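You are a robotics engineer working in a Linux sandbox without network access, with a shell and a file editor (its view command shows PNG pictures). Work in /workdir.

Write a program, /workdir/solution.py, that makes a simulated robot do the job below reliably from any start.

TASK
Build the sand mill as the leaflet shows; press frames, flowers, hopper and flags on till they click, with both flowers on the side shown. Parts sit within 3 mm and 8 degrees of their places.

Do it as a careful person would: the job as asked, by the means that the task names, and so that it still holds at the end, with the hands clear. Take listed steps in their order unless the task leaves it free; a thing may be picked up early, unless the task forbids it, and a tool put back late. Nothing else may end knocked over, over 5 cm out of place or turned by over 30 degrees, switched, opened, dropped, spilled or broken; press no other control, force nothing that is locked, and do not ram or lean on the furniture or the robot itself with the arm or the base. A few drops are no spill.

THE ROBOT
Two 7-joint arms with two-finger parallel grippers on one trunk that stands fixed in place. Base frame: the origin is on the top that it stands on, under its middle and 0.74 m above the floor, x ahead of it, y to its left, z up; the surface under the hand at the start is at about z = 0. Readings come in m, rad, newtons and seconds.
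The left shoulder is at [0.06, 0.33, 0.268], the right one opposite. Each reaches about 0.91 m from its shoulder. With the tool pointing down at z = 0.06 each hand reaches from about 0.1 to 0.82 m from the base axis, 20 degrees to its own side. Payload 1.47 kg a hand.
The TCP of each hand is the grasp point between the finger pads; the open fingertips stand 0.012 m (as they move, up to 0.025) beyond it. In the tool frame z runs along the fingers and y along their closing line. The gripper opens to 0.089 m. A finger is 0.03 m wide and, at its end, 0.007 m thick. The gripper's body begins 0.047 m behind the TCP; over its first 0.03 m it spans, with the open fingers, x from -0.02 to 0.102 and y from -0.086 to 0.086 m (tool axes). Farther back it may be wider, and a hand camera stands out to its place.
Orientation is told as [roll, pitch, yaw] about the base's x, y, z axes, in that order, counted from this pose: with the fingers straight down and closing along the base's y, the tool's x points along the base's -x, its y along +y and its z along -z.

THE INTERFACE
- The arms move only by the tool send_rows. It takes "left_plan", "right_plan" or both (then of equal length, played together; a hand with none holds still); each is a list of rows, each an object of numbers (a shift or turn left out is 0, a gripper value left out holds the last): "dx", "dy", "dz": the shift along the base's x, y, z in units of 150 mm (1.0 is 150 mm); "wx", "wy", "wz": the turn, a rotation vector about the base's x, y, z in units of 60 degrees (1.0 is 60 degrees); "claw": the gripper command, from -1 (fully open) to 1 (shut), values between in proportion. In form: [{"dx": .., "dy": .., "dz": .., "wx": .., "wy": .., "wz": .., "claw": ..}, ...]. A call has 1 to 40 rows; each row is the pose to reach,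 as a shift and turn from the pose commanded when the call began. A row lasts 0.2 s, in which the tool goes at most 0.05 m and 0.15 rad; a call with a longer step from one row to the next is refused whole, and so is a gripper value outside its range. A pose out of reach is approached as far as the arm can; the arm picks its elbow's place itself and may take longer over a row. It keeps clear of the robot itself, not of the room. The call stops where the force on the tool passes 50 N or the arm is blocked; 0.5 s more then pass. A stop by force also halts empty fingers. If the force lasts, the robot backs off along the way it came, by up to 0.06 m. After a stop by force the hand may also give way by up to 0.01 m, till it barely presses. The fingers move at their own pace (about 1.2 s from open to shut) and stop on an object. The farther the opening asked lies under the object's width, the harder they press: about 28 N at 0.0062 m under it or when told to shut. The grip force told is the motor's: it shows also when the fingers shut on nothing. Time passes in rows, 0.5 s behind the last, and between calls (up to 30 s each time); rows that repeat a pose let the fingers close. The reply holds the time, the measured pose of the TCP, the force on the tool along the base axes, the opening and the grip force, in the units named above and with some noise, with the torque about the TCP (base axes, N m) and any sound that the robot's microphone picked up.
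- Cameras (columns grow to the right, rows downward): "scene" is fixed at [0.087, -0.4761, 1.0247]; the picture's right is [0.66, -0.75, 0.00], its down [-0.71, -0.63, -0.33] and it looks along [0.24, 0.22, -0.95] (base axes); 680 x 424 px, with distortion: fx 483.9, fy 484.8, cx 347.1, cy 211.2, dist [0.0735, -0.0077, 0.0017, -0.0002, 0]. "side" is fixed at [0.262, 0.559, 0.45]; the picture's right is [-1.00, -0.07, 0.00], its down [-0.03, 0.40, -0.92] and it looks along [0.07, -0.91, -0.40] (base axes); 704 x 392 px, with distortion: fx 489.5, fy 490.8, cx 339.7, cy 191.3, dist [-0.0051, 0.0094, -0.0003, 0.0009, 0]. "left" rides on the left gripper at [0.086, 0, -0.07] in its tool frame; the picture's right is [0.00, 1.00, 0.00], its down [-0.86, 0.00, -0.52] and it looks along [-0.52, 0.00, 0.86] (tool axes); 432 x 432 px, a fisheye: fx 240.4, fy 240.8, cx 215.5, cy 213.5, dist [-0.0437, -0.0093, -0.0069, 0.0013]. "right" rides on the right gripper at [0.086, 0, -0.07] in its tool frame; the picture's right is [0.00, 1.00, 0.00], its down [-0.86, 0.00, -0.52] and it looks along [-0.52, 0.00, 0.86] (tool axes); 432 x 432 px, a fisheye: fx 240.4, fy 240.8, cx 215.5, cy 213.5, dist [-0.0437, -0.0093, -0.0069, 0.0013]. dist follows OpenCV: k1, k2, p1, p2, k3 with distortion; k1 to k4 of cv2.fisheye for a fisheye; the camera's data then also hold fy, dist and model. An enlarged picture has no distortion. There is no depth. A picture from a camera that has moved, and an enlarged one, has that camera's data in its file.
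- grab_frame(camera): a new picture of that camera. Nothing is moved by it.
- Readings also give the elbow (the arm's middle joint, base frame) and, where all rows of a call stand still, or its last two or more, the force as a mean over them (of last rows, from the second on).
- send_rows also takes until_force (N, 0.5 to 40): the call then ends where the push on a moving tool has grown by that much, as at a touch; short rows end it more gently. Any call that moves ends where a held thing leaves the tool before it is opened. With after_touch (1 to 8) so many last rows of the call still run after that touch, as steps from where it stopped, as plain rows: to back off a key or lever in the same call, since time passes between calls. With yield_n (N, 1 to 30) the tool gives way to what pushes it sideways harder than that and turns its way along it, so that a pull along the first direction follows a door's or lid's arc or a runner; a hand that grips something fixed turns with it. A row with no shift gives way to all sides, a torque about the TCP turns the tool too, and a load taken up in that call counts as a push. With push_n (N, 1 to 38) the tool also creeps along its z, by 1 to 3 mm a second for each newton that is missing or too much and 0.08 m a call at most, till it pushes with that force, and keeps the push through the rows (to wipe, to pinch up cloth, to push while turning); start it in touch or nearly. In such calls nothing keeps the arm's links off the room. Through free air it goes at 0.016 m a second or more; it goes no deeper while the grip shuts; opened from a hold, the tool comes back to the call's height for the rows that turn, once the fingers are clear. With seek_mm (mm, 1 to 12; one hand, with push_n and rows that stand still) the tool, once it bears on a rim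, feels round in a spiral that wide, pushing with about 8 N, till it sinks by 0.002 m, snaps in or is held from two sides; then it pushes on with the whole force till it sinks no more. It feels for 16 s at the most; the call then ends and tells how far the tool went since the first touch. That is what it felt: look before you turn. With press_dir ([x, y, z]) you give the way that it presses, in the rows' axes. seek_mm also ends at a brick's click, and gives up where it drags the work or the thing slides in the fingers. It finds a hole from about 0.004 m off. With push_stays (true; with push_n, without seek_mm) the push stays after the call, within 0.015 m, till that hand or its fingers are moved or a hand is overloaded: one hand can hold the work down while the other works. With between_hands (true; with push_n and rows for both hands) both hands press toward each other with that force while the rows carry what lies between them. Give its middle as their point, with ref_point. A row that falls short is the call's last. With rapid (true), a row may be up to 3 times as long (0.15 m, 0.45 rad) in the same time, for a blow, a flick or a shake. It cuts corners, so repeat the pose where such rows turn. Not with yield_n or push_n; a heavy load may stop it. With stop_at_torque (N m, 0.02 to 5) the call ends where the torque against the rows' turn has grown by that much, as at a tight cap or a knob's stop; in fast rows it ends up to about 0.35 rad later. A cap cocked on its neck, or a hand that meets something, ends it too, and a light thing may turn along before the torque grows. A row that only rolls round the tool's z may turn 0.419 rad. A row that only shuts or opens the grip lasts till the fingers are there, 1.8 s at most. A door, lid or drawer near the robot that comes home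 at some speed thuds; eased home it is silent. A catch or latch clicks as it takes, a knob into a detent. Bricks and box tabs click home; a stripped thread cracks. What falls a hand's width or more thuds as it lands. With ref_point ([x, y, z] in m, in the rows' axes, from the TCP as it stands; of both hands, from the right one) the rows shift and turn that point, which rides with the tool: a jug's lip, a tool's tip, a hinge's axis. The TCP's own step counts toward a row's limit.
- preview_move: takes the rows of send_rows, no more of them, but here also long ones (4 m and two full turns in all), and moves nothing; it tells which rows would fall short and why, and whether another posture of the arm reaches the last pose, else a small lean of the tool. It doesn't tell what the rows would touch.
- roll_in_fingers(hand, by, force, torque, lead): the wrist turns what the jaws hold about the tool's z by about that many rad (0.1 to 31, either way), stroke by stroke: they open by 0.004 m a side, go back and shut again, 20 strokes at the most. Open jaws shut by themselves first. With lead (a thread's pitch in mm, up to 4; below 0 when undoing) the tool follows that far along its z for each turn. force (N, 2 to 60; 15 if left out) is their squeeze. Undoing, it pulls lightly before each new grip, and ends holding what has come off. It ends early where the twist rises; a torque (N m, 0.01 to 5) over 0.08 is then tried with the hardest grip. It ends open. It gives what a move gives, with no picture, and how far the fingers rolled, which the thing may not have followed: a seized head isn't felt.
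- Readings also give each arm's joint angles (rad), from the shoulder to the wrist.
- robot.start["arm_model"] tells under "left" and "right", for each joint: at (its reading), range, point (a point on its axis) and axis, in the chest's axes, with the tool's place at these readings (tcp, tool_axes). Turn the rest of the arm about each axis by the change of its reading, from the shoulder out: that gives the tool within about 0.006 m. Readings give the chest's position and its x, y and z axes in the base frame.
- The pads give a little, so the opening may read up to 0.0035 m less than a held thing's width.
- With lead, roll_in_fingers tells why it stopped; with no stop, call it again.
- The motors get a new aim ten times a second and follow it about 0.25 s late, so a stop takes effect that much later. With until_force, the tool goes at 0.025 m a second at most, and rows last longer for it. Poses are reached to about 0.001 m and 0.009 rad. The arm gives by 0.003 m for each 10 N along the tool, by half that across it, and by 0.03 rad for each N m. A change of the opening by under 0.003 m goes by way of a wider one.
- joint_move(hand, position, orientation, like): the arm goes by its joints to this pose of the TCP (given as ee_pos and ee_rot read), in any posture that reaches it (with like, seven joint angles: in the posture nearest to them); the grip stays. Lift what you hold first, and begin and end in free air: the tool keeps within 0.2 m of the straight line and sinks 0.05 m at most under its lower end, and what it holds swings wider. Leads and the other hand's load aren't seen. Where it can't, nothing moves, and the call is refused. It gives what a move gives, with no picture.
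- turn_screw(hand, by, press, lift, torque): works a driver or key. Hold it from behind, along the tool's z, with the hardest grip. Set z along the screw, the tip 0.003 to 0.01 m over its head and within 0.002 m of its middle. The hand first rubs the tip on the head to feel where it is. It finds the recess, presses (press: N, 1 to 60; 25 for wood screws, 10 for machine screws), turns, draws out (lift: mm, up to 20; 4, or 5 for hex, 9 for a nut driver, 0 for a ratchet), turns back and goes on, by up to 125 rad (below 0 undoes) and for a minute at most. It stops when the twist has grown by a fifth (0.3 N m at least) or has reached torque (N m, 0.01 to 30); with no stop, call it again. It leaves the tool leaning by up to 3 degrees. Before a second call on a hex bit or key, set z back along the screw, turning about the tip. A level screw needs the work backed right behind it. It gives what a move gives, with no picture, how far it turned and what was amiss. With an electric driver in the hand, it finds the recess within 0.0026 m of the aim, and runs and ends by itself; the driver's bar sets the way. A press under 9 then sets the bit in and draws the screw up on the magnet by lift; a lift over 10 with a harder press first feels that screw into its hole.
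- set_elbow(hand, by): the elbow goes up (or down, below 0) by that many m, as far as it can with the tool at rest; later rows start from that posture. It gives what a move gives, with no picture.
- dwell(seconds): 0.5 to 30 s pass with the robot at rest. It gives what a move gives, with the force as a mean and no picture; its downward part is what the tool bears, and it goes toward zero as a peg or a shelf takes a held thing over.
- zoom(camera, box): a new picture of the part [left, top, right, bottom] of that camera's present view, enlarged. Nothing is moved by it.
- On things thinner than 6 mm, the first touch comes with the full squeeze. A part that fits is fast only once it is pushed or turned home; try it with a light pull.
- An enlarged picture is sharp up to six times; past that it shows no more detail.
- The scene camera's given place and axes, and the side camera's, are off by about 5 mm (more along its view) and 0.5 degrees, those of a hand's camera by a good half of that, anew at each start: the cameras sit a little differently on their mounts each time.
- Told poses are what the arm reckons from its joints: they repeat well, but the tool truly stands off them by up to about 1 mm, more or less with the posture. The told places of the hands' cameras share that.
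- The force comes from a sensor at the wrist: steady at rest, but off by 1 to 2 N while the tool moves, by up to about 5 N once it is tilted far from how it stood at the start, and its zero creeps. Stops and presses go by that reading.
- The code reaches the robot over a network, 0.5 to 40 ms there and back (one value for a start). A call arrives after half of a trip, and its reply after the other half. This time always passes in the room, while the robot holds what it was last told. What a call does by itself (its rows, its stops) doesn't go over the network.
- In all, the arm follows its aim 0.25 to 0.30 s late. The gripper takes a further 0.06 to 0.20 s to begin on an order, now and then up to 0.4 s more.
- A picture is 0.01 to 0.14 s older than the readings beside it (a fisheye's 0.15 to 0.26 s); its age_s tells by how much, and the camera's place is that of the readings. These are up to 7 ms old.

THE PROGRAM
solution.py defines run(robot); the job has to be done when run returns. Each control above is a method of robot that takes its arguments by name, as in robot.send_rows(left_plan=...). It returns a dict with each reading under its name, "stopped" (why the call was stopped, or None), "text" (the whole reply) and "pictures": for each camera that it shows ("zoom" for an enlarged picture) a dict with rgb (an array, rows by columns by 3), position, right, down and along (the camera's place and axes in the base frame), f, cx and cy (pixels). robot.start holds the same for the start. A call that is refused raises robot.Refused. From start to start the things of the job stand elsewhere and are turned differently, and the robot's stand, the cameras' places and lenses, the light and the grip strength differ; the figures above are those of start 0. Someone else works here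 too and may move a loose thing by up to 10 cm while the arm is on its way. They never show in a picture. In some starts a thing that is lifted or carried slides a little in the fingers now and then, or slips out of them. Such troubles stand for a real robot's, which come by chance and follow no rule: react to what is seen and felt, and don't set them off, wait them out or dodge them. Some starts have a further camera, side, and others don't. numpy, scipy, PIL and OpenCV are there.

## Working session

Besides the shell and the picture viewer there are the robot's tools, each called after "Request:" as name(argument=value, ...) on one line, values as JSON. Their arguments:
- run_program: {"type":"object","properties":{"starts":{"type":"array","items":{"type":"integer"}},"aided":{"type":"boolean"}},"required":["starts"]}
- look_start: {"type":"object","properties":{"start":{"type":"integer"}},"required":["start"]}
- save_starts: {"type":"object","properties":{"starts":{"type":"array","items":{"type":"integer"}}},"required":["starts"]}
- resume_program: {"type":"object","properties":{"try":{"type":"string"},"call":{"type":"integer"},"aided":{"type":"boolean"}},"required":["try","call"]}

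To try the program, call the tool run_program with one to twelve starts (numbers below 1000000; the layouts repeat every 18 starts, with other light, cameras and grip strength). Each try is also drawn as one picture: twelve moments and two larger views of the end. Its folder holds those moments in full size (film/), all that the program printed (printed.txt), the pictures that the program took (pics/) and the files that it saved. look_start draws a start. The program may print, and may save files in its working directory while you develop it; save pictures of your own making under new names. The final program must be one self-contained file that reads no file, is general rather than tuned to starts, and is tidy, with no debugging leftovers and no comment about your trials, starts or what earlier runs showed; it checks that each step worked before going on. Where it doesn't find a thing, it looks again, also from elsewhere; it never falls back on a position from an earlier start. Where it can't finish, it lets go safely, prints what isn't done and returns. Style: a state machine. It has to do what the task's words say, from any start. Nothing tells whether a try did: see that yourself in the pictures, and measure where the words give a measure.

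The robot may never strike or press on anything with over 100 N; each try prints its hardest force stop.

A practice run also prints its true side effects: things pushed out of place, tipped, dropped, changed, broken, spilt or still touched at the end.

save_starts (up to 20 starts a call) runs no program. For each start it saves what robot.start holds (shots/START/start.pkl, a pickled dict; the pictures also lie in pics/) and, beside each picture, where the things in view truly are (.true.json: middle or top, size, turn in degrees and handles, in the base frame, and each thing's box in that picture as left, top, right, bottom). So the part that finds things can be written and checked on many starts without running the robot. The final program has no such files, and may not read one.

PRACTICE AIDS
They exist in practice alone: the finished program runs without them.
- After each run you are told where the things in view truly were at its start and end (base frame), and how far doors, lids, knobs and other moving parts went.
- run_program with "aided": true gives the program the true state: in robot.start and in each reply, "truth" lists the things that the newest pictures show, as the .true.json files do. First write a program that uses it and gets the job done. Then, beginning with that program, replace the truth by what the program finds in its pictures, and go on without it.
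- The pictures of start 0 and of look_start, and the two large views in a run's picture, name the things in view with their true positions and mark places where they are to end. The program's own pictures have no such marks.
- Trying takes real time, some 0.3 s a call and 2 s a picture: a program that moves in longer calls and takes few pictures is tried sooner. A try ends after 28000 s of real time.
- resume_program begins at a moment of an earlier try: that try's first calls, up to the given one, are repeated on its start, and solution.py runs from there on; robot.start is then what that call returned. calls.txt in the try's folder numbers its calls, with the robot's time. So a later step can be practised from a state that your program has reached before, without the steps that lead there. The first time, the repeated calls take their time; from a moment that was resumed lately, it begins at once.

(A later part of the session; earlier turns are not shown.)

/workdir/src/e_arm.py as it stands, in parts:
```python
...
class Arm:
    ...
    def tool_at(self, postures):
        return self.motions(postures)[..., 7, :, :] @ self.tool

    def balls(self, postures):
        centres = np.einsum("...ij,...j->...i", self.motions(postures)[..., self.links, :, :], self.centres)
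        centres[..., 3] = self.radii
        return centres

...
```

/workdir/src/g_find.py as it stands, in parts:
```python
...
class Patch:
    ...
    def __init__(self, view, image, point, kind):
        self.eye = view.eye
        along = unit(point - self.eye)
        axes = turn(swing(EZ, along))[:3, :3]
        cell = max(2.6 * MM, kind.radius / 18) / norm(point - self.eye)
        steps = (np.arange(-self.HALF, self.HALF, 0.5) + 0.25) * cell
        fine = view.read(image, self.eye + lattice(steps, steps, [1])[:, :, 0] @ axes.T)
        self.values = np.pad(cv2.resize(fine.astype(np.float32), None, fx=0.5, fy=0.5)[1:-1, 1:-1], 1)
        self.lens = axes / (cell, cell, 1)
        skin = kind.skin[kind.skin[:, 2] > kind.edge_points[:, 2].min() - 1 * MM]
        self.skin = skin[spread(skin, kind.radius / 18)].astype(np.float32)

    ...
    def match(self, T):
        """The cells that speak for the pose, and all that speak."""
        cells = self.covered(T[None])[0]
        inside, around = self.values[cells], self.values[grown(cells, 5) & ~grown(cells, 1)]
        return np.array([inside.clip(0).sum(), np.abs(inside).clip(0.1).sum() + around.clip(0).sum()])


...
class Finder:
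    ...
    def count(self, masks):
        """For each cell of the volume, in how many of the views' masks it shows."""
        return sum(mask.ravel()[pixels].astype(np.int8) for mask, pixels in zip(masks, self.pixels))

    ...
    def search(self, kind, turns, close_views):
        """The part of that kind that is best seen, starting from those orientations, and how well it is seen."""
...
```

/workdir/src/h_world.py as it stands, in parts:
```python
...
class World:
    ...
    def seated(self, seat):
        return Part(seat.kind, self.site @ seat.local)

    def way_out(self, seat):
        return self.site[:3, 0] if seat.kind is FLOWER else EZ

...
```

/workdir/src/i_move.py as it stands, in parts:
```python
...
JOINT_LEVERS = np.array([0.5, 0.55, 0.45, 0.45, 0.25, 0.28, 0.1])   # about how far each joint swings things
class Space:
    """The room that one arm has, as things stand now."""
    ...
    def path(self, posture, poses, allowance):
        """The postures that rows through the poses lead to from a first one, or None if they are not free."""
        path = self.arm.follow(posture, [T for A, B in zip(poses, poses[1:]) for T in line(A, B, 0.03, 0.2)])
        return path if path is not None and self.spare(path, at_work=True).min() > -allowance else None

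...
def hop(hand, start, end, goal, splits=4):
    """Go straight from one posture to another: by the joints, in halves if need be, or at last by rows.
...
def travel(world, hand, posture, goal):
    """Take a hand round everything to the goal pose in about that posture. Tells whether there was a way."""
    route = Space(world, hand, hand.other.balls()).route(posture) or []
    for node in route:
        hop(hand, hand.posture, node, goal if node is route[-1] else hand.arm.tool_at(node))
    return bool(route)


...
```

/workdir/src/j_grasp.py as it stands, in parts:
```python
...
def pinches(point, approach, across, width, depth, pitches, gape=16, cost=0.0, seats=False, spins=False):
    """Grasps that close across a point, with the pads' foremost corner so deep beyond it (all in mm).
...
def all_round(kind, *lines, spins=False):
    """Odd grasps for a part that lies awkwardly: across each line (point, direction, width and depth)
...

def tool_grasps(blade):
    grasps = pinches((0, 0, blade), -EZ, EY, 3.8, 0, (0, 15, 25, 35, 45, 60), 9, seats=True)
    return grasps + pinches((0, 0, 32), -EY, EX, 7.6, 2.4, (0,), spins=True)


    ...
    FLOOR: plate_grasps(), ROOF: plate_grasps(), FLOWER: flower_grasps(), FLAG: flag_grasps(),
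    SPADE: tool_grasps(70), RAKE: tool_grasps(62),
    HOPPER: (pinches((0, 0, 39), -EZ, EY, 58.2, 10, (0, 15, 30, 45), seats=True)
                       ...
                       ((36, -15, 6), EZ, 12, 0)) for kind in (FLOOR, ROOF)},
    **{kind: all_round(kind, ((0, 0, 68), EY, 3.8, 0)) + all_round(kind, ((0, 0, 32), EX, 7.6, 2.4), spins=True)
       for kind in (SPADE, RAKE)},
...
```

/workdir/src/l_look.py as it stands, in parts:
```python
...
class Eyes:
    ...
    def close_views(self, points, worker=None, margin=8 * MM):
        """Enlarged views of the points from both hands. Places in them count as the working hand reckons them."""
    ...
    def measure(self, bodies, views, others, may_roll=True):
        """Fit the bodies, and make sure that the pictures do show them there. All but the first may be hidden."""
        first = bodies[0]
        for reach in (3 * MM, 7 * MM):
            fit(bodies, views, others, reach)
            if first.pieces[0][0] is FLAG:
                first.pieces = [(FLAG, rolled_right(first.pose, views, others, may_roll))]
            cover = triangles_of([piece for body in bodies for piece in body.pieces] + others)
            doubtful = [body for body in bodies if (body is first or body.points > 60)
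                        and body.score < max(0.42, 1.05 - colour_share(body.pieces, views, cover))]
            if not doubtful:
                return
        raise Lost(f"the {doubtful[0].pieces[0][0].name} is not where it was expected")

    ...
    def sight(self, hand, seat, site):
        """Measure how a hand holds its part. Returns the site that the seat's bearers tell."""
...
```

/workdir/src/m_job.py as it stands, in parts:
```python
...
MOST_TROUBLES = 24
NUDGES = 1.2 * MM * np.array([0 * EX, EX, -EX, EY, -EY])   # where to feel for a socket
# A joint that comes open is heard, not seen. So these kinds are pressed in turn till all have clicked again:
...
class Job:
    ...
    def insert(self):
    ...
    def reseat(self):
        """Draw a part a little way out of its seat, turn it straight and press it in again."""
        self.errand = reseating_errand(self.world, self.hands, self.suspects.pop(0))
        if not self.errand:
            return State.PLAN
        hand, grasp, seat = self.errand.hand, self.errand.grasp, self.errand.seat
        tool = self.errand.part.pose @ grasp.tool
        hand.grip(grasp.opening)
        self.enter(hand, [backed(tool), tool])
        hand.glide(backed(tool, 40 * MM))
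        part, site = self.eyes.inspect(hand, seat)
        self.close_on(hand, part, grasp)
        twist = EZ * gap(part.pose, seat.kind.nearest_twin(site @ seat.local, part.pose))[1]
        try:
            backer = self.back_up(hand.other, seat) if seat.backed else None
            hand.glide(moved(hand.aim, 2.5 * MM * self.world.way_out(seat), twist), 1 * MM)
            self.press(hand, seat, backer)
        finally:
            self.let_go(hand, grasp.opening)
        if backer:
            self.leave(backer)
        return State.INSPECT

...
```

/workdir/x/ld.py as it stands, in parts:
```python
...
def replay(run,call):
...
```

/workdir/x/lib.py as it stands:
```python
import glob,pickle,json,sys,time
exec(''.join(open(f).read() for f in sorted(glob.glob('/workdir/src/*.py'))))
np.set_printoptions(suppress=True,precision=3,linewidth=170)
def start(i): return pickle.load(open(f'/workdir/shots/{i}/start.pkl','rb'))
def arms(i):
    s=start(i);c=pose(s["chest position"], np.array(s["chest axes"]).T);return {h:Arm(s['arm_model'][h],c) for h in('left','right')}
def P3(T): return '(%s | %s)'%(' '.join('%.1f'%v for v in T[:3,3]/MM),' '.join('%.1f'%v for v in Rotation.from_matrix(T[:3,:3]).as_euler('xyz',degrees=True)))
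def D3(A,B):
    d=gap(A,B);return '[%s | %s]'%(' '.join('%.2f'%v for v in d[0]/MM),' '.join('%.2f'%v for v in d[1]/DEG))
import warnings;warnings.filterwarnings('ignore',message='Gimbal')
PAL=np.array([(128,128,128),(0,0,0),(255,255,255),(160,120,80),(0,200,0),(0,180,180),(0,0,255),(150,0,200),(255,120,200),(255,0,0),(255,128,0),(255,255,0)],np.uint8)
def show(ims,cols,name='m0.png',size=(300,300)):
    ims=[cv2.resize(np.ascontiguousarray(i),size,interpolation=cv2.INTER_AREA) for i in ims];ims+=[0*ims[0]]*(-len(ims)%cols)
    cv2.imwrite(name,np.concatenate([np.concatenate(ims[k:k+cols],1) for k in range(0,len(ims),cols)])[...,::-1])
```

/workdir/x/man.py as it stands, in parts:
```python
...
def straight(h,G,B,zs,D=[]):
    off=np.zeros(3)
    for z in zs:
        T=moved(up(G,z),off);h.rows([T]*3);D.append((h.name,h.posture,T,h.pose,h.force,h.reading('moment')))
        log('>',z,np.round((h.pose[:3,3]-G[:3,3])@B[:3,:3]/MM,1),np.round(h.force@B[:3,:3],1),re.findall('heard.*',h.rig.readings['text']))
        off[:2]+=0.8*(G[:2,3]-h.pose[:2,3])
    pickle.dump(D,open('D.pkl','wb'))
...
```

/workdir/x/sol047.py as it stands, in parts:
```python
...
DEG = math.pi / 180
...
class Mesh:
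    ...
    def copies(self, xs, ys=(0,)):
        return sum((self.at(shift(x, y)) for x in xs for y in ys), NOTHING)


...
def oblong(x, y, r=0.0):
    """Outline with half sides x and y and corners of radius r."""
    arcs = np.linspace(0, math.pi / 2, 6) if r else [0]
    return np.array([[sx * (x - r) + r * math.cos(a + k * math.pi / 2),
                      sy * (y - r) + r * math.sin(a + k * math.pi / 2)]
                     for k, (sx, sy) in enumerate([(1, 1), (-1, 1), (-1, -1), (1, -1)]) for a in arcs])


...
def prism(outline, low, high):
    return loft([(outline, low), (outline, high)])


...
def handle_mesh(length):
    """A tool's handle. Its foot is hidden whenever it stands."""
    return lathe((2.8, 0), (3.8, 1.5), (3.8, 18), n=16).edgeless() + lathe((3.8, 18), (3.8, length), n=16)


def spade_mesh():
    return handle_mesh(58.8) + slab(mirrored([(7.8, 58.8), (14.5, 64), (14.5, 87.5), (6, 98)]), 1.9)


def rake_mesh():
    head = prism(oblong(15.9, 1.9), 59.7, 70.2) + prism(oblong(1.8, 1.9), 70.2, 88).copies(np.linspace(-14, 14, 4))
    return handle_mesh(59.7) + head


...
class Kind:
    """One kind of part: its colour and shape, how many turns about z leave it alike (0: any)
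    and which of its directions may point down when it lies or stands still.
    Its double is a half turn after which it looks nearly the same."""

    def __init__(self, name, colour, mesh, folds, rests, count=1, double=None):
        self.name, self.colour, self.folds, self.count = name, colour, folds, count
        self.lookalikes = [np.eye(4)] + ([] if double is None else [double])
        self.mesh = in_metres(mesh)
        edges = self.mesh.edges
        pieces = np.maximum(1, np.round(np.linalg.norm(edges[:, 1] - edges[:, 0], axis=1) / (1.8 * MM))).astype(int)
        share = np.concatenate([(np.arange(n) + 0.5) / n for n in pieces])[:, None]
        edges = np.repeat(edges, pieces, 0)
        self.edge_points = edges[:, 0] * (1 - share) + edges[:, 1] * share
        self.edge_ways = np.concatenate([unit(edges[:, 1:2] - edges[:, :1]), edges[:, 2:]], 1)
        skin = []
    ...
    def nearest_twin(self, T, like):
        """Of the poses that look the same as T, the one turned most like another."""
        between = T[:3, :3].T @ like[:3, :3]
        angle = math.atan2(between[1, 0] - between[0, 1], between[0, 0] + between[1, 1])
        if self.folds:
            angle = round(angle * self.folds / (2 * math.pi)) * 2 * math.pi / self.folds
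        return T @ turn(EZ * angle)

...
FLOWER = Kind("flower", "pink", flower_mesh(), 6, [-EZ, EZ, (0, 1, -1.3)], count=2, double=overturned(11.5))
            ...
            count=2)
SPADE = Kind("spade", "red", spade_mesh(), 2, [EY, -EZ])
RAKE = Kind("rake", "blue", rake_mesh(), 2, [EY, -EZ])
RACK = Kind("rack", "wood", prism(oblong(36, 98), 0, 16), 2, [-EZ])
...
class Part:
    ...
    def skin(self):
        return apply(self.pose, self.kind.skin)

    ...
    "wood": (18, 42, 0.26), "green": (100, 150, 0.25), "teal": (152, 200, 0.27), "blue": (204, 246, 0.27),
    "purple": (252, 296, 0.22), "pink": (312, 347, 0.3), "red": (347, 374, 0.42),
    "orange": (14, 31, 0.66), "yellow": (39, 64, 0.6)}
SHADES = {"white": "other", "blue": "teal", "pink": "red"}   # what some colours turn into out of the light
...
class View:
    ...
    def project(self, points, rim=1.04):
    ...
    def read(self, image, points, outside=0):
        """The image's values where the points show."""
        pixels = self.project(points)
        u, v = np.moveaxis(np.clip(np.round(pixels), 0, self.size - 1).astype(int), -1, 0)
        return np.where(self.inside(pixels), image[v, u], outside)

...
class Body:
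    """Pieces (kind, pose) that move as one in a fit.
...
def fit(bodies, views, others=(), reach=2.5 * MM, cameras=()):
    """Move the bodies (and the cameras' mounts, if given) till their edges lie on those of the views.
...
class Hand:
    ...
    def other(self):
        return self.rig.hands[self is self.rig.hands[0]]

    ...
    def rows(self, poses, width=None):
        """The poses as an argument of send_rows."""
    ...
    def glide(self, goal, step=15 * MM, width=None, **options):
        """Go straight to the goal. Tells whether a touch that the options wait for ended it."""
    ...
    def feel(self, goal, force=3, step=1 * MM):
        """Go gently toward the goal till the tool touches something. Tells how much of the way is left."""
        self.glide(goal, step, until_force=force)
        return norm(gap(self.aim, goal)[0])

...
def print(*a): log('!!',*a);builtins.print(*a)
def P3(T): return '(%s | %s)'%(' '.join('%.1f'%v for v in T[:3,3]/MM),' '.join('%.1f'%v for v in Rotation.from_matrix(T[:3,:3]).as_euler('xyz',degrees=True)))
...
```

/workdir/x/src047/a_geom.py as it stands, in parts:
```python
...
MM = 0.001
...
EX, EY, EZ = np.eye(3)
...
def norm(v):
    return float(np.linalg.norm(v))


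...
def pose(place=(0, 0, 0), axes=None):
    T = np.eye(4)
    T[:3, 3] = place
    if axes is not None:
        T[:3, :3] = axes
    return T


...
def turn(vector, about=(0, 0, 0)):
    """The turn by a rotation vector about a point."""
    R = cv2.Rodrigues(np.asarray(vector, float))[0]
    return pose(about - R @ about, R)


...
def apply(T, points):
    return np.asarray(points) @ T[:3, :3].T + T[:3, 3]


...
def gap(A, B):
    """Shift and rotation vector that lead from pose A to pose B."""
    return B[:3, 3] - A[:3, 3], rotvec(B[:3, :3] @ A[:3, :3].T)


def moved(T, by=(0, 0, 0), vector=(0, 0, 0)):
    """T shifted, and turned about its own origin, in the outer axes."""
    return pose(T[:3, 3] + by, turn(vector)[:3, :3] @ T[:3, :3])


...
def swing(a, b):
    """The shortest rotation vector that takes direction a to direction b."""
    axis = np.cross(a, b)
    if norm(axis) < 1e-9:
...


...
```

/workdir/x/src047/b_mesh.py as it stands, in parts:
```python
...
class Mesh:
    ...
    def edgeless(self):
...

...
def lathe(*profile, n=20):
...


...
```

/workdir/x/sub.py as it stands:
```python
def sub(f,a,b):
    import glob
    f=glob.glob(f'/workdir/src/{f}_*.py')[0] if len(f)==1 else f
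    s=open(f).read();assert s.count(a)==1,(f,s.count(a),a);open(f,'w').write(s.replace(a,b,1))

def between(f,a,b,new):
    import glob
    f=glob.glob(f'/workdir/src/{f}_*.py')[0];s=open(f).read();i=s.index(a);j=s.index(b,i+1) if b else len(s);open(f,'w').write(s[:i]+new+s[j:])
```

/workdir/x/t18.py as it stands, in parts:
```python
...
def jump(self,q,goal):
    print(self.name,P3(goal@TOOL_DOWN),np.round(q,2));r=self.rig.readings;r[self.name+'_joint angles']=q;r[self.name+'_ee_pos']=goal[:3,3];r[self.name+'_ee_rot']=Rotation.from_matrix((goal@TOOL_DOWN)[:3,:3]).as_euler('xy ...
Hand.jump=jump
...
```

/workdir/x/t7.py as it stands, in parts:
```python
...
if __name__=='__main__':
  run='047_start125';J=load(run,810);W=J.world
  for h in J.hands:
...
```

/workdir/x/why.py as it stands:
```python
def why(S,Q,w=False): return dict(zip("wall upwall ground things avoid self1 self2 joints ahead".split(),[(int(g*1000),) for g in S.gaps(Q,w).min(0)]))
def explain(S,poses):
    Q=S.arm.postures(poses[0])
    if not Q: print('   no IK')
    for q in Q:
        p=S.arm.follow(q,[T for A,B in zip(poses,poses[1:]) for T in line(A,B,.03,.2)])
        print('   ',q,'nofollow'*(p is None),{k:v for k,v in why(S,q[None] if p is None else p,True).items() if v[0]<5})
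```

```bash
cd /workdir; sed -n 24,257p src/d_view.py | cut -c1-170
```

```text
        self.error = self.error @ change


class View:
    """A picture with its camera, and the grippers (triangles) and arms (balls) that may hide things in it."""

    def __init__(self, picture, camera, triangles=NOTHING.triangles, balls=np.zeros((0, 4))):
        self.camera, self.triangles, self.balls = camera, triangles, balls
        axes = np.c_[picture["right"], picture["down"], picture["along"]]
        self.told = pose(picture["position"], Rotation.from_matrix(axes).as_matrix())
        self.sigma = (0.3, 0.3, 0.3, 0.06, 0.06, 0.06)
        self.focal = np.array([picture["f"], picture.get("fy", picture["f"])])
        self.centre = np.array([picture["cx"], picture["cy"]])
        self.model, self.dist = picture.get("model"), picture.get("dist")
        self.rgb = np.asarray(picture["rgb"])
        self.smooth = cv2.GaussianBlur(np.sqrt(self.rgb.astype(np.float32) * 255), (0, 0), 0.8)
        self.size = np.array(self.rgb.shape[1::-1])
        self.gains, self._labels = camera.gains, None

    def copy(self):
        view = copy.copy(self)
        view._labels = self.labels
        return view

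    def nudge(self, change):
        self.told = self.told @ change

    @property
    def pose(self):
        return self.told @ self.camera.error

    @property
    def eye(self):
        return self.pose[:3, 3]

    @property
    def labels(self):
        """For each pixel, its index in COLOURS."""
        if self._labels is None:
            rgb = cv2.GaussianBlur(self.rgb.astype(np.float32), (0, 0), 0.7) * np.float32(self.gains / 255)
            h, s, v = cv2.split(cv2.cvtColor(rgb, cv2.COLOR_RGB2HSV))
            labels = np.zeros(h.shape, np.uint8)
            for name, (low, high, least) in HUES.items():
                labels[((h - low) % 360 < high - low) & (s > least)] = COLOURS.index(name)
            beige = (h > 15) & (h < 60) & (s * (1 - h / 60) < 0.13) & (s < 0.4)
            labels[beige] = COLOURS.index("other")
            labels[(s < 0.2 + 0.06 * beige) & (v > 0.55)] = COLOURS.index("white")
            labels[(h > 43) & (h < 64) & (s > 0.4)] = COLOURS.index("yellow")
            labels[(v < 0.07) | ((v < 0.3) & (s * v < 0.07))] = COLOURS.index("dark")
            self._labels = labels
        return self._labels

    def balance(self):
        """Set the camera's white balance by the table's wood."""
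        pixels = self.project(lattice(np.arange(0, 0.42, 0.008), np.arange(-0.46, 0.7, 0.008), [0]))
        u, v = pixels[self.inside(pixels)].astype(int).T
        rgb = cv2.GaussianBlur(self.rgb, (0, 0), 1)[v, u] + 1.0
        tints = rgb / rgb.sum(1, keepdims=True)
        wood = rgb[np.linalg.norm(tints - (0.445, 0.335, 0.22), axis=1) < 0.085]
        if len(wood) > 200:
            self.gains, self._labels = WOOD / np.median(wood, 0), None
            self.camera.gains = self.gains

    def mask(self, colour):
        return self.labels == COLOURS.index(colour)

    def project(self, points, rim=1.04):
        x, y, z = np.moveaxis(apply(inv(self.pose), points), -1, 0)
        if self.model == "fisheye":
            r = np.hypot(x, y) + 1e-12
            angle = np.minimum(np.arctan2(r, z), 1.4)
            scale = angle * np.polyval([*self.dist[::-1], 1], angle ** 2) / r
            scale = np.where(angle < rim, scale, 100 / r)
            x, y = x * scale, y * scale
        else:
            x, y = x / np.maximum(z, 1e-3), y / np.maximum(z, 1e-3)
            if self.dist is not None:
                k1, k2, p1, p2, k3 = self.dist
                r2 = np.minimum(x * x + y * y, 1.5)
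                scale = np.polyval([k3, k2, k1, 1], r2) + 2 * (p1 * y + p2 * x)
                x, y = x * scale + p2 * r2, y * scale + p1 * r2
        return np.stack([x, y], -1) * self.focal + self.centre

    def inside(self, pixels, border=0):
        return ((pixels >= border) & (pixels <= self.size - 1 - border)).all(-1)

    def read(self, image, points, outside=0):
        """The image's values where the points show."""
        pixels = self.project(points)
        u, v = np.moveaxis(np.clip(np.round(pixels), 0, self.size - 1).astype(int), -1, 0)
        return np.where(self.inside(pixels), image[v, u], outside)

    def shows(self, points, triangles=NOTHING.triangles):
        """Which points lie in the picture, hidden neither by the robot nor by the triangles."""
        eye = self.eye
        rays, centres = points - eye, self.balls[:, :3] - eye
        share = np.clip(rays @ centres.T / (rays ** 2).sum(1)[:, None], 0, 1)
        clear = (np.linalg.norm(share[..., None] * rays[:, None] - centres, axis=2) > self.balls[:, 3]).all(1)
        clear &= self.inside(self.project(points), 4)
        clear[clear] = ~hidden(points[clear], eye, np.concatenate([triangles, self.triangles]))
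        return clear

    def silhouette(self, triangles):
        a, b, c = np.moveaxis(triangles - self.eye, 1, 0)
        corners = self.project(triangles[(np.cross(b, a) * c).sum(1) > 0])
        image = np.zeros(self.rgb.shape[:2], np.uint8)
        for t in np.round(corners[(np.abs(corners) < 4000).all((1, 2))] * 16).astype(np.int32):
            cv2.fillConvexPoly(image, t, 1, shift=4)
        return image


class Matches:
    """The visible edge points of some parts in a view, and the picture's edges across each."""

    def __init__(self, view, body, cover, reach):
        eye = view.eye
        rows = []
        for kind, T in body.pieces:
            points, ways = apply(T, kind.edge_points), kind.edge_ways @ T[:3, :3].T
            a, b = np.einsum("nkj,nj->kn", ways[:, 1:], unit(eye - points))
            outline = a * b < 0
            crease = ((ways[:, 1] * ways[:, 2]).sum(1) < 0.6) & (np.maximum(a, b) > 0.1)
            colour = np.full(len(points), COLOURS.index(kind.colour))
            rows.append(np.c_[points, ways[:, 0], ways[:, 1] + ways[:, 2], outline, colour][outline | crease])
        rows = np.concatenate(rows)
        rows = rows[view.shows(rows[:, :3], cover)]
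        self.points = rows[:, :3]
        if len(rows):
            self._search(view, rows[:, 3:6], rows[:, 6:9], rows[:, 9:10] > 0, rows[:, 10:], reach)

    def _search(self, view, tangents, outwards, outline, colour, reach):
        pixels = view.project(self.points)
        slopes = np.stack([view.project(self.points + 1e-5 * a) - pixels for a in np.eye(3)], 2) / 1e-5
        along = unit(np.einsum("nij,nj->ni", slopes, tangents))
        across = along[:, ::-1] * [-1, 1]
        across[np.einsum("ni,nij,nj->n", across, slopes, outwards) < 0] *= -1
        self.slopes = np.einsum("ni,nij->nj", across, slopes)
        self.scale = np.linalg.norm(self.slopes, axis=1)
        span = int(np.clip(2.5 * reach * np.median(self.scale), 4, 40))
        steps = np.arange(-span - 2, span + 3)
        grid = (pixels[:, None] + across[:, None] * steps[:, None]).astype(np.float32)
        profile = sum(cv2.remap(view.smooth, grid + np.float32(side * along[:, None]), None, cv2.INTER_CUBIC,
                                borderMode=cv2.BORDER_REPLICATE) for side in (-1.5, 0, 1.5)) / 3
        change = np.linalg.norm(profile[:, 2:] - profile[:, :-2], axis=2)
        before, here, after = change[:, :-2], change[:, 1:-1], change[:, 2:]
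        peak = (here > before) & (here >= after) & (here > 5)
        labels = cv2.remap(view.labels, grid, None, cv2.INTER_NEAREST)
        own = (labels == colour) | (labels == COLOURS.index("red")) & (colour == COLOURS.index("pink"))
        own |= (profile[..., :2].min(2) > 240) & (colour == COLOURS.index("yellow"))
        inner, outer = own[:, :-4] | own[:, 1:-3], own[:, 4:]
        fitting = np.where(outline, inner * (1 - 0.55 * outer), 0.7 * (inner | outer))
        self.offsets = steps[2:-2] + peak * 0.5 * (before - after) / np.minimum(before - 2 * here + after, -1e-6)
        self.weights = peak * here / (here + 15) * np.maximum(fitting, 0.12)

    def pull(self, guess, reach):
        """Where the nearest edges lie (pixels across), how sure each is, and its weight in a fit."""
        width = np.maximum(0.75, reach * self.scale)
        near = self.weights * np.exp(-0.5 * ((self.offsets - guess[:, None]) / width[:, None]) ** 2)
        total = near.sum(1) + 1e-9
        sure = total / (total + 0.08)
        return (near * self.offsets).sum(1) / total, sure, sure / width ** 2 / max(6, len(sure) / 40)

    def jacobian(self, frame):
        """Pixels across for each shift and turn of the points in that frame."""
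        R = frame[:3, :3]
        return np.c_[self.slopes @ R, np.cross(self.points - frame[:3, 3], self.slopes) @ R]


class Body:
    """Pieces (kind, pose) that move as one in a fit.

    sigma tells how far they may be off (mm and degrees) along and about the axes of the frame.
    After a fit, score is the share of their visible edge that the pictures confirm.
    """

    def __init__(self, pieces, sigma, frame=None, only_in=None):
        self.pieces, self.sigma, self.only_in = list(pieces), sigma, only_in
        kind, T = self.pieces[0]
        self.frame = pose(apply(T, kind.middle)) if frame is None else frame
        self.score, self.points = 0.0, 0

    @property
    def pose(self):
        return self.pieces[0][1]

    def nudge(self, change):
        motion = self.frame @ change @ inv(self.frame)
        self.pieces = [(kind, motion @ T) for kind, T in self.pieces]
        self.frame = self.frame @ change


def triangles_of(pieces):
    return np.concatenate([NOTHING.triangles] + [apply(T, kind.mesh.triangles) for kind, T in pieces])


def fit(bodies, views, others=(), reach=2.5 * MM, cameras=()):
    """Move the bodies (and the cameras' mounts, if given) till their edges lie on those of the views.

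    The other pieces only hide things.
    """
    views = {view: view.copy() for view in views}
    pairs = [(body, views[view]) for body in bodies for view in views if body.only_in in (None, view)]
    unknowns = [*bodies, *views.values(), *cameras]
    column = {id(thing): slice(6 * i, 6 * i + 6) for i, thing in enumerate(unknowns)}
    sigma = np.maximum([thing.sigma for thing in unknowns], 1e-3) * np.repeat([MM, DEG], 3)
    stiffness, state = sigma.ravel() ** -2.0, np.zeros(sigma.size)
    for width in np.geomspace(reach, 0.25 * MM, 2 + int(math.log2(reach / (0.25 * MM)))):
        cover = triangles_of([piece for body in bodies for piece in body.pieces] + list(others))
        terms = []
        for body, view in pairs:
            matches = Matches(view, body, cover, width)
            if len(matches.points):
                J = np.zeros((len(matches.points), sigma.size))
                J[:, column[id(body)]] = matches.jacobian(body.frame)
                for thing in (view, view.camera):
                    if id(thing) in column:
                        J[:, column[id(thing)]] = -matches.jacobian(view.pose)
                terms.append((body, matches, J))
        step = np.zeros(sigma.size)
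        for _ in range(8):
            normal, target = np.diag(stiffness), -stiffness * state
            for _, matches, J in terms:
                offsets, _, weights = matches.pull(J @ step, width)
                normal += J.T @ (J * weights[:, None])
                target += J.T @ (weights * offsets)
            step = np.linalg.solve(normal, target)
        state += step
        for thing, change in zip(unknowns, step.reshape(-1, 6)):
            thing.nudge(pose(change[:3]) @ turn(change[3:]))
    for body in bodies:
        sure = np.concatenate([[]] + [m.pull(J @ step, width)[1] for b, m, J in terms if b is body])
        body.score, body.points = sure.sum() / (len(sure) + 4), len(sure)
```

```bash
cd /workdir; cat x/ld.py x/fs.py; cat > /tmp/e.py <<'E'
import sys;sys.path.insert(0,'x')
from sub import *
sub('c','''    """A tool's handle. Its foot is hidden whenever it stands."""
    return lathe((2.8, 0), (3.8, 1.5), (3.8, 18), n=16).edgeless() + lathe((3.8, 18), (3.8, length), n=16)''','''    return lathe((2.8, 0), (3.8, 1.5), (3.8, length), n=16)''')
sub('c','''    Its double is a half turn after which it looks nearly the same."""

    def __init__(self, name, colour, mesh, folds, rests, count=1, double=None):
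        self.name, self.colour, self.folds, self.count = name, colour, folds, count
''','''    Its double is a half turn after which it looks nearly the same. Its holder hides it up to the height of its foot."""

    def __init__(self, name, colour, mesh, folds, rests, count=1, double=None, foot=-math.inf):
        self.name, self.colour, self.folds, self.count, self.foot = name, colour, folds, count, foot
''')
sub('c','spade_mesh(), 2, [EY, -EZ])','spade_mesh(), 2, [EY, -EZ], foot=18 * MM)')
sub('c','rake_mesh(), 2, [EY, -EZ])','rake_mesh(), 2, [EY, -EZ], foot=18 * MM)')
sub('d','''            rows.append(np.c_[points, ways[:, 0], ways[:, 1] + ways[:, 2], outline, colour][outline | crease])''','''            sunk = (kind.edge_points[:, 2] < kind.foot) & Part(kind, T).in_holder
            rows.append(np.c_[points, ways[:, 0], ways[:, 1] + ways[:, 2], outline, colour][(outline | crease) & ~sunk])''')
sub('g','kind.skin[kind.skin[:, 2] > kind.edge_points[:, 2].min() - 1 * MM]','kind.skin[kind.skin[:, 2] > kind.foot]')
sub('j','''def tool_grasps(blade):
    grasps = pinches((0, 0, blade), -EZ, EY, 3.8, 0, (0, 15, 25, 35, 45, 60), 9, seats=True)''','''def tool_grasps(height, width):
    grasps = pinches((0, 0, height), -EZ, EY, width, 0, (0, 15, 25, 35, 45, 60), 13 - width, seats=True)''')
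sub('j','SPADE: tool_grasps(70), RAKE: tool_grasps(62),','SPADE: tool_grasps(70, 4), RAKE: tool_grasps(62, 5.5),')
sub('j','all_round(kind, ((0, 0, 68), EY, 3.8, 0))','all_round(kind, ((0, 0, 68), EY, 5, 0))')
sub('m','NUDGES = 1.2 * MM * np.array([0 * EX, EX, -EX, EY, -EY])','NUDGES = 1.8 * MM * np.array([0 * EY, EY, -EY, EX, -EX, 2 * EY, -2 * EY])')
sub('l','max(0.42, 1.05 - colour_share','max(0.42, 0.85 - colour_share')
sub('d','"red": (347, 374, 0.42)','"red": (347, 378.5, 0.42)')
sub('d','"orange": (14, 31, 0.66)','"orange": (18.5, 31, 0.66)')
sub('m','''        twist = EZ * gap(part.pose, seat.kind.nearest_twin(site @ seat.local, part.pose))[1]
''','''        straight = seat.kind.nearest_twin(site @ seat.local, part.pose)
        twist = swing(part.pose[:3, 2], straight[:3, 2]) if seat.kind is FLOWER else EZ * gap(part.pose, straight)[1]
        tool = turn(twist, apply(part.pose, 8 * MM * EZ)) @ hand.aim
''')
sub('m','hand.glide(moved(hand.aim, 2.5 * MM * self.world.way_out(seat), twist), 1 * MM)','hand.glide(moved(tool, 2.5 * MM * self.world.way_out(seat)), 1 * MM)')
sub('i','''    route = Space(world, hand, hand.other.balls()).route(posture) or []
    for node in route:
        hop(hand, hand.posture, node, goal if node is route[-1] else hand.arm.tool_at(node))
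    return bool(route)
''','''    for _ in range(3):
        route = Space(world, hand, hand.other.balls()).route(posture)
        if not route:
            break
        for node in route:
            hop(hand, hand.posture, node, goal if node is route[-1] else hand.arm.tool_at(node))
            if node is route[-1]:
                return True
            if norm((hand.posture - node) * JOINT_LEVERS) > 0.12:
                break
    return False
''')
E
python3 /tmp/e.py; grep -n "def moved" -A8 src/a_geom.py; grep -n "def turn" -A6 src/a_geom.py;  grep -n "def lathe" -A12 src/b_mesh.py; grep -h "joint_move" runs/047*/out.txt | grep -oE "dq [0-9.]+" | sort | uniq -c | awk '{printf "%s:%s ",$3,$1}'
```

```text
# load(run, call) -> Job restored from a snapshot
exec(open('/workdir/x/lib.py').read());exec(open('/workdir/x/why.py').read())
_d=open('/workdir/x/dev.py').read();exec(_d[_d.index('_KINDS={'):_d.index('HOOK=[')])
def load(run,call=None,state='PLAN'):
    d=sorted(glob.glob(f'/workdir/runs/{run}'))[-1];S=pickle.load(open(d+'/snap.pkl','rb'))
    if call is None: call=[k for k,v in S.items() if k!='static' and v['state']==state][-1]
    class Rb: start=start(int(d.split('start')[1])%18)
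    J=Job(Rb);restore(J,S['static'],S[call]);J.rig.readings.update(S[call]['readings']);return J
def whypick(J,part,n=6):
    P=Planner(J.world,J.hands,part);lift=P.lift();print(part.kind.name,P3(part.pose),'lift',lift[2]);k=0
    for g in GRASPS[part.kind]:
        for t in g.twins(part):
            T=part.pose@t.tool
            if lean(T)<65*DEG and k<n:
                f=P.fits(T,t,lift);print(' ',P3(T@TOOL_DOWN),'seats',g.seats,'fits',f)
                if f:
                    k+=1
                    for h in J.hands: print('  ',h.name);explain(P.spaces[h],[backed(T),T,moved(T,lift)])
    return P
def bestpick(J,part,n=4):
    P=Planner(J.world,J.hands,part);lift=P.lift();out=[];nf=0
    for g in GRASPS[part.kind]:
        for t in g.twins(part):
            T=part.pose@t.tool
            if lean(T)<65*DEG and P.fits(T,t,lift):
                nf+=1
                if nf<400:
                  for h in J.hands:
                    S=P.spaces[h];S.tool=h.tool_balls(t.opening);poses=[backed(T),T,moved(T,lift)]
                    for q in S.arm.postures(poses[0]):
                        if S.spare(q[None],True)[0]>-.03:
                            p=S.arm.follow(q,[X for A,B in zip(poses,poses[1:]) for X in line(A,B,.03,.2)])
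                            if p is not None: out.append((S.spare(p,True).min(),h.name,P3(T@TOOL_DOWN),p[0].round(2).tolist(),{k:v for k,v in why(S,p,True).items() if v[0]<3}))
    print(part.kind.name,P3(part.pose),'fitting',nf)
    for hn in('left','right'):
        for o in sorted([o for o in out if o[1]==hn],key=lambda o:-o[0])[:n]: print('  ',*o[1:])
def replay(run,call):
    "Job at a snapshot with a fake robot that returns the stored pictures"
    J=load(run,call);d=sorted(glob.glob(f'/workdir/runs/{run}'))[-1]
    calls=[int(l.split()[0]) for l in open(d+'/calls.txt') if 'zoom' in l or 'grab' in l]
    pics=sorted((f for f in glob.glob(d+'/pics/*.png')),key=lambda f:int(f.split('/')[-1].split('_')[0]))
    it=iter([p for c,p in zip(calls[::-1],pics[::-1]) if c>call][::-1])
    def pic(**k):
        f=next(it);p=json.load(open(f[:-3]+'json'));p['rgb']=cv2.imread(f)[...,::-1].copy();return dict(text='',pictures={'zoom':p})
    class R:
        Refused=KeyError;zoom=grab_frame=staticmethod(pic);dwell=staticmethod(lambda **k:dict(text=''))
    J.rig.robot=R;return J
def states(run,name): return [k for k,v in pickle.load(open(glob.glob(f'/workdir/runs/{run}')[-1]+'/snap.pkl','rb')).items() if k!='static' and v['state']==name]
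def meas(run,n):
    B,V,O=pickle.load(open(glob.glob(f'/workdir/runs/{run}')[-1]+f'/m{n:03d}.pkl','rb'));kk=lambda L:[(_KINDS[k],T) for k,T in L];views=[]
    for d in V:
        v=View.__new__(View);vars(v).update(d);v.camera=Camera();vars(v.camera).update(d['camera']);v.smooth=cv2.GaussianBlur(np.sqrt(v.rgb.astype(np.float32)*255),(0,0),.8);views.append(v)
    return [Body(kk(p),s,f) for p,s,f in B],views,kk(O)
# re-run the finder on a run's first survey and compare with the truth
exec(open('/workdir/x/ld.py').read());exec(open('/workdir/x/tr.py').read().split('if __name__')[0])
for run in sys.argv[1:]:
    J=load(run,states(run,'PLAN')[0]);W=J.world;i=int(run.split('start')[1])%18;t=time.time()
    V=[]
    for h,pic,tri,balls in pickle.load(open(f'runs/{run}/sv.pkl','rb')):
        v=View(pic,J.hands[h=='right'].camera,tri.astype(float),balls);v.h=h;v.wide=pic.get('model')=='fisheye';V.append(v)
    wide=[v for v in V if v.wide];zs=V[V.index(wide[-1])+2:]
    def cv(P):
        c=P.mean(0);o=[]
        for h in('left','right'):
            a=[(norm(np.cross(v.pose[:3,2],c-v.eye)),k) for k,v in enumerate(zs) if v.h==h]
            if a and min(a)[0]<.02: o.append(zs[min(a)[1]])
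        return o
    region=(VOLUME[...,2]<.11)&(W.wall_gaps(VOLUME)>0)&(VOLUME[...,0]>W.low[0])&(VOLUME[...,1]<.55)
    for hand in J.hands: region&=np.linalg.norm((VOLUME-hand.arm.shoulder)[...,:2],axis=-1)>.07
    F=Finder(wide,region,cv);out=[]
    for k in KIT:
        for _ in range(k.count):
            DEBUG.clear();p=F.find(k)
            if not p: print(run,'MISSING',k.name,DEBUG);continue
            ts=[t_ for t_ in truth(i) if all(w in t_['name'] for w in k.name.split())]
            if not ts: continue
            tt=min(ts,key=lambda t:norm(p.middle-t['centre']));e=(p.middle-tt['centre'])*1000;tilt=math.acos(np.clip(p.pose[2,2],-1,1))/DEG
            out.append('%s %.1f'%(k.name[:4],norm(e)))
            if norm(e)>3 or 3<tilt and k not in(FLAG,BIG_WHEEL,SMALL_WHEEL): print('  ',k.name,e.round(1),P3(p.pose),DEBUG)
    print(run,*out,'%.0fs'%(time.time()-t),flush=True)
71:def moved(T, by=(0, 0, 0), vector=(0, 0, 0)):
72-    """T shifted, and turned about its own origin, in the outer axes."""
73-    return pose(T[:3, 3] + by, turn(vector)[:3, :3] @ T[:3, :3])
74-
75-
76-def line(A, B, step, angle):
77-    """Even steps from pose A (left out) to pose B."""
78-    by, vector = gap(A, B)
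79-    n = max(1, math.ceil(max(norm(by) / step, norm(vector) / angle)))
48:def turn(vector, about=(0, 0, 0)):
49-    """The turn by a rotation vector about a point."""
50-    R = cv2.Rodrigues(np.asarray(vector, float))[0]
51-    return pose(about - R @ about, R)
52-
53-
54-def inv(T):
66:def lathe(*profile, n=20):
67-    return loft([(circle(r, n), z) for r, z in profile])
68-
69-
70-def slab(outline, half):
71-    """A plate that stands in the xz plane."""
72-    return prism(np.asarray(outline, float), -half, half).at(turn(EX * 90 * DEG))
73-
74-
75-def hole(outline, z, facing=1):
76-    """The rim of a hole in a level face."""
77-    ring = np.c_[outline, np.full(len(outline), z)]
78-    normal = np.broadcast_to(facing * EZ, ring.shape)
0.00:191 0.01:613 0.02:394 0.03:259 0.04:151 0.05:141 0.06:108 0.07:63 0.08:40 0.09:28 0.10:17 0.11:15 0.12:15 0.13:13 0.14:12 0.15:8 0.16:5 0.17:1 0.18:3 0.20:2 0.21:4 0.22:1 0.23:2 0.24:2 0.25:2 0.26:2 0.27:1 0.28:1 0.29:1 0.33:1 0.34:1 0.64:1 1.33:1 2.05:1 
```

```bash
cd /workdir; cat > x/t9.py <<'E'
exec(open('/workdir/x/ld.py').read())
import re
ims=[]
for run in ['047_start125','047_start108','047_start116','047_start124']:
    L=open(f'runs/{run}/out.txt').read()
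    for m in list(re.finditer(r'== (\d+) INSPECT.*\n  fit\d+ rake',L))[:1]:
        J=replay(run,int(m[1]));seat=J.errand.seat;part=J.world.seated(seat)
        views=J.eyes.close_views(part.skin,J.errand.hand,.03);rest=[p.piece for p in J.world.mill if p.kind is not RAKE]
        for hb,ht in((1.9,1.9),(3,1.9),(3,1.5),(3,3)):
            K=Kind('rake','blue',handle_mesh(59.7)+prism(oblong(15.9,hb),59.7,70.2)+prism(oblong(1.8,ht),70.2,88).copies(np.linspace(-14,14,4)),2,[EY])
            b=Body([(K,part.pose)],(2,2,2,3,3,3));fit([b],views,rest,.003);print(run,hb,ht,round(b.score,3),b.points,P3(b.pose))
        for v in views:
            u=v.project(apply(b.pose,np.array([[0,0,.07]])))[0].astype(int);im=np.pad(v.rgb,((90,90),(90,90),(0,0)))[max(u[1],0):u[1]+180,max(u[0],0):u[0]+180]
            if im.size: ims.append(cv2.resize(im,(450,450),interpolation=cv2.INTER_CUBIC))
ims+=[0*ims[0]]*(8-len(ims))
cv2.imwrite('m0.png',np.concatenate([np.concatenate(ims[:4],1),np.concatenate(ims[4:8],1)])[...,::-1])
E
OMP_NUM_THREADS=1 python3 x/t9.py
```

```text
047_start125 1.9 1.9 0.688 416 (333.4 -112.7 3.5 | 0.4 -0.2 -88.4)
047_start125 3 1.9 0.692 397 (333.2 -112.6 3.4 | 0.3 -0.1 -88.4)
047_start125 3 1.5 0.67 423 (332.9 -112.5 3.5 | -0.0 0.0 -87.5)
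047_start125 3 3 0.611 308 (332.8 -112.2 3.2 | -0.5 0.0 -90.8)
047_start108 1.9 1.9 0.56 374 (395.6 -305.7 2.9 | -0.3 0.4 -84.0)
047_start108 3 1.9 0.652 422 (395.6 -305.4 2.8 | -0.3 0.5 -84.2)
047_start108 3 1.5 0.627 423 (396.5 -307.8 3.7 | 0.2 -0.5 -84.6)
047_start108 3 3 0.512 384 (394.5 -306.0 2.9 | -1.5 0.3 -84.6)
047_start116 1.9 1.9 0.646 522 (358.4 -156.8 3.8 | -0.7 -0.9 -87.9)
047_start116 3 1.9 0.635 531 (358.9 -155.7 3.5 | -0.3 -0.4 -88.3)
047_start116 3 1.5 0.654 532 (359.3 -155.4 3.7 | 0.1 -0.2 -87.9)
047_start116 3 3 0.529 413 (359.4 -157.0 3.3 | 0.4 -1.5 -87.6)
047_start124 1.9 1.9 0.653 482 (359.7 -124.4 4.1 | -0.3 -0.1 -86.5)
047_start124 3 1.9 0.706 494 (359.7 -124.3 4.0 | -0.3 -0.2 -86.6)
047_start124 3 1.5 0.677 500 (359.8 -124.8 4.2 | -0.2 -0.3 -86.4)
047_start124 3 3 0.576 477 (358.6 -125.2 4.2 | -1.6 -0.6 -88.2)
```

View /workdir/m0.png

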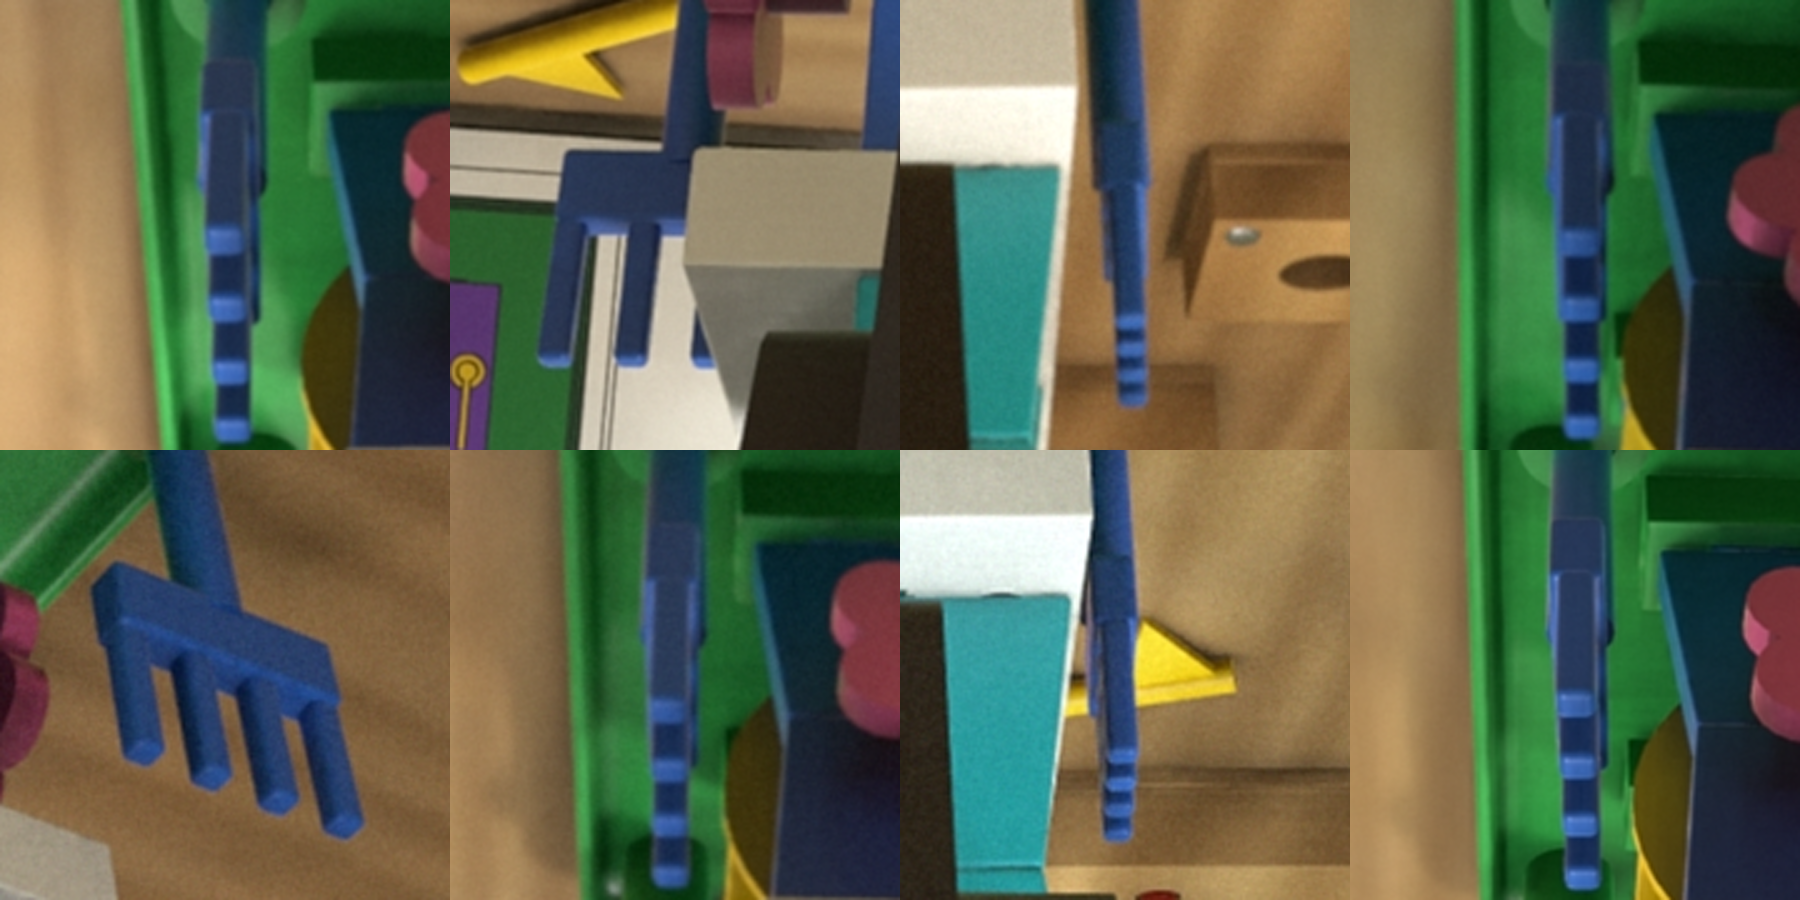

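```bash
cd /workdir; cat > /tmp/e.py <<'E'
import sys;sys.path.insert(0,'x')
from sub import *
sub('c','prism(oblong(15.9, 1.9), 59.7, 70.2) + prism(oblong(1.8, 1.9)','prism(oblong(15.9, 2.8), 59.7, 70.2) + prism(oblong(1.8, 1.8)')
sub('j','tool_grasps(62, 5.5)','tool_grasps(62, 6)')
E
python3 /tmp/e.py; cat > x/t10.py <<'E'
exec(open('/workdir/x/ld.py').read())
import re
def setpose(J,name,l):
    m=re.search(name+r' \(([-\d. ]+)\|([-\d. ]+)\).*? w([\d.]+)',l)
    if m:
        J.rig.readings[name+'_ee_pos']=np.array(m[1].split(),float)*MM;J.rig.readings[name+'_ee_rot']=np.array(m[2].split(),float)*DEG;J.rig.readings[name+'_width']=float(m[3])*MM
        q=re.search(r'q\[([-\d. ]+)\]',l)
        if q: J.rig.readings[name+'_joint angles']=np.array(q[1].split(),float)
for run in sys.argv[2:]:
    L=open(f'runs/{run}/out.txt').read()
    for blk in L.split('\n== '):
        if re.match(r'\d+ INSERT',blk) and re.search(r'fit\d+ (%s)'%sys.argv[1],blk):
            J=replay(run,int(blk.split()[0]));h,seat=J.errand.hand,J.errand.seat;site=J.world.site;out=[]
            for l in blk.split('\n'):
                for n in('left','right'): setpose(J,n,l)
                if l.startswith('  HOLD'):
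                    site=J.eyes.sight(h,seat,site);out+=[l[7:],'->',P3(h.hold),' ;']
            print(run,seat.kind.name,*out,blk.count('until_force'),flush=True)
E
OMP_NUM_THREADS=1 python3 x/t10.py 'rake|spade' 047_start125 047_start108 047_start113 047_start124 047_start116
```

```text
047_start125 rake (15.7 -0.3 88.9 | -179.8 14.9 2.1) -> (16.4 -0.1 88.2 | -180.0 15.0 1.5)  ; (14.3 -0.3 90.2 | -179.9 14.4 1.5) -> (16.6 -0.5 88.0 | -179.8 15.0 1.6)  ; 5
047_start125 rake (13.9 -0.3 90.5 | -179.7 14.3 2.4) -> (16.5 -0.2 88.2 | -179.9 14.9 2.0)  ; (12.4 -0.4 91.1 | -179.8 13.7 1.8) -> (16.1 -0.2 88.4 | 179.4 15.3 -0.2)  ; 5
047_start125 rake (14.4 -0.4 90.1 | -179.6 15.1 2.3) -> (16.1 0.1 88.4 | 179.9 14.9 1.7)  ; (13.2 -0.8 91.1 | -179.9 14.0 -0.7) -> (16.2 -0.8 88.2 | 180.0 14.9 -0.5)  ; 5
047_start125 rake (16.7 0.5 92.2 | 179.7 14.6 -0.5) -> (16.7 1.3 91.7 | 179.4 14.7 1.7)  ; (17.3 0.9 92.7 | 179.3 14.6 -1.5) -> (16.9 1.3 92.2 | 179.3 14.3 0.6)  ; 1
047_start125 spade (29.4 -0.9 95.5 | -179.3 24.5 0.5) -> (29.4 -0.5 95.0 | -179.4 24.5 0.6)  ; (28.8 -1.3 95.4 | -179.1 24.5 -0.1) -> (29.0 -1.3 95.8 | -179.3 24.5 -0.2)  ; 1
047_start108 rake (16.2 0.3 89.4 | 179.8 14.8 1.8) -> (16.3 0.5 88.0 | 178.9 14.1 -0.1)  ; (15.3 0.1 90.1 | 180.0 14.8 2.2) -> (16.3 0.5 88.4 | 178.7 14.0 -0.7)  ; 1
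047_start108 spade (30.8 -0.3 93.7 | 179.8 24.3 -0.3) -> (30.7 0.3 93.6 | 179.8 24.4 -0.2)  ; (31.1 -0.5 93.6 | 179.7 24.4 -0.5) -> (31.3 -0.5 93.7 | 179.8 24.6 -0.9)  ; 1
047_start113 rake (22.3 0.9 90.3 | -179.5 -19.6 179.6) -> (22.2 0.9 90.5 | -179.2 -18.8 178.8)  ; (23.4 1.3 91.3 | -179.3 -20.0 179.5) -> (22.6 1.1 90.9 | -179.1 -19.1 178.5)  ; 1
047_start113 spade (31.3 0.1 93.0 | 179.2 24.2 -0.1) -> (30.4 -0.1 93.4 | 179.1 24.0 -1.2)  ; (31.5 0.3 92.9 | 179.0 24.1 -0.6) -> (31.2 0.1 92.8 | 178.9 23.9 -1.5)  ; 1
047_start124 rake (15.8 -0.2 88.3 | 180.0 15.1 1.3) -> (16.2 0.0 88.0 | 179.5 15.0 0.3)  ; (16.2 -0.5 88.7 | 179.8 15.4 0.7) -> (16.6 -0.2 87.9 | 178.5 15.5 -2.0)  ; 1
047_start124 spade (32.7 -1.2 93.7 | 179.9 25.1 -1.1) -> (31.5 -1.1 94.1 | 179.8 24.9 -0.9)  ; (31.9 -0.8 93.8 | 179.6 24.8 -0.7) -> (31.8 -1.0 93.9 | 179.7 24.9 -0.7)  ; 1
047_start116 rake (18.0 0.3 88.8 | 179.9 16.1 1.2) -> (17.4 0.3 88.7 | 179.5 15.5 -0.1)  ; (17.8 0.4 89.0 | 179.7 16.5 1.4) -> (17.7 0.5 88.7 | 179.1 16.0 -0.3)  ; 1
047_start116 spade (32.1 0.0 93.8 | -179.9 23.9 -0.1) -> (31.9 0.1 93.5 | 180.0 23.8 -0.0)  ; (33.8 -0.5 93.6 | -179.9 24.2 -0.6) -> (33.5 -0.6 93.6 | -179.9 23.9 -0.5)  ; 1
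```

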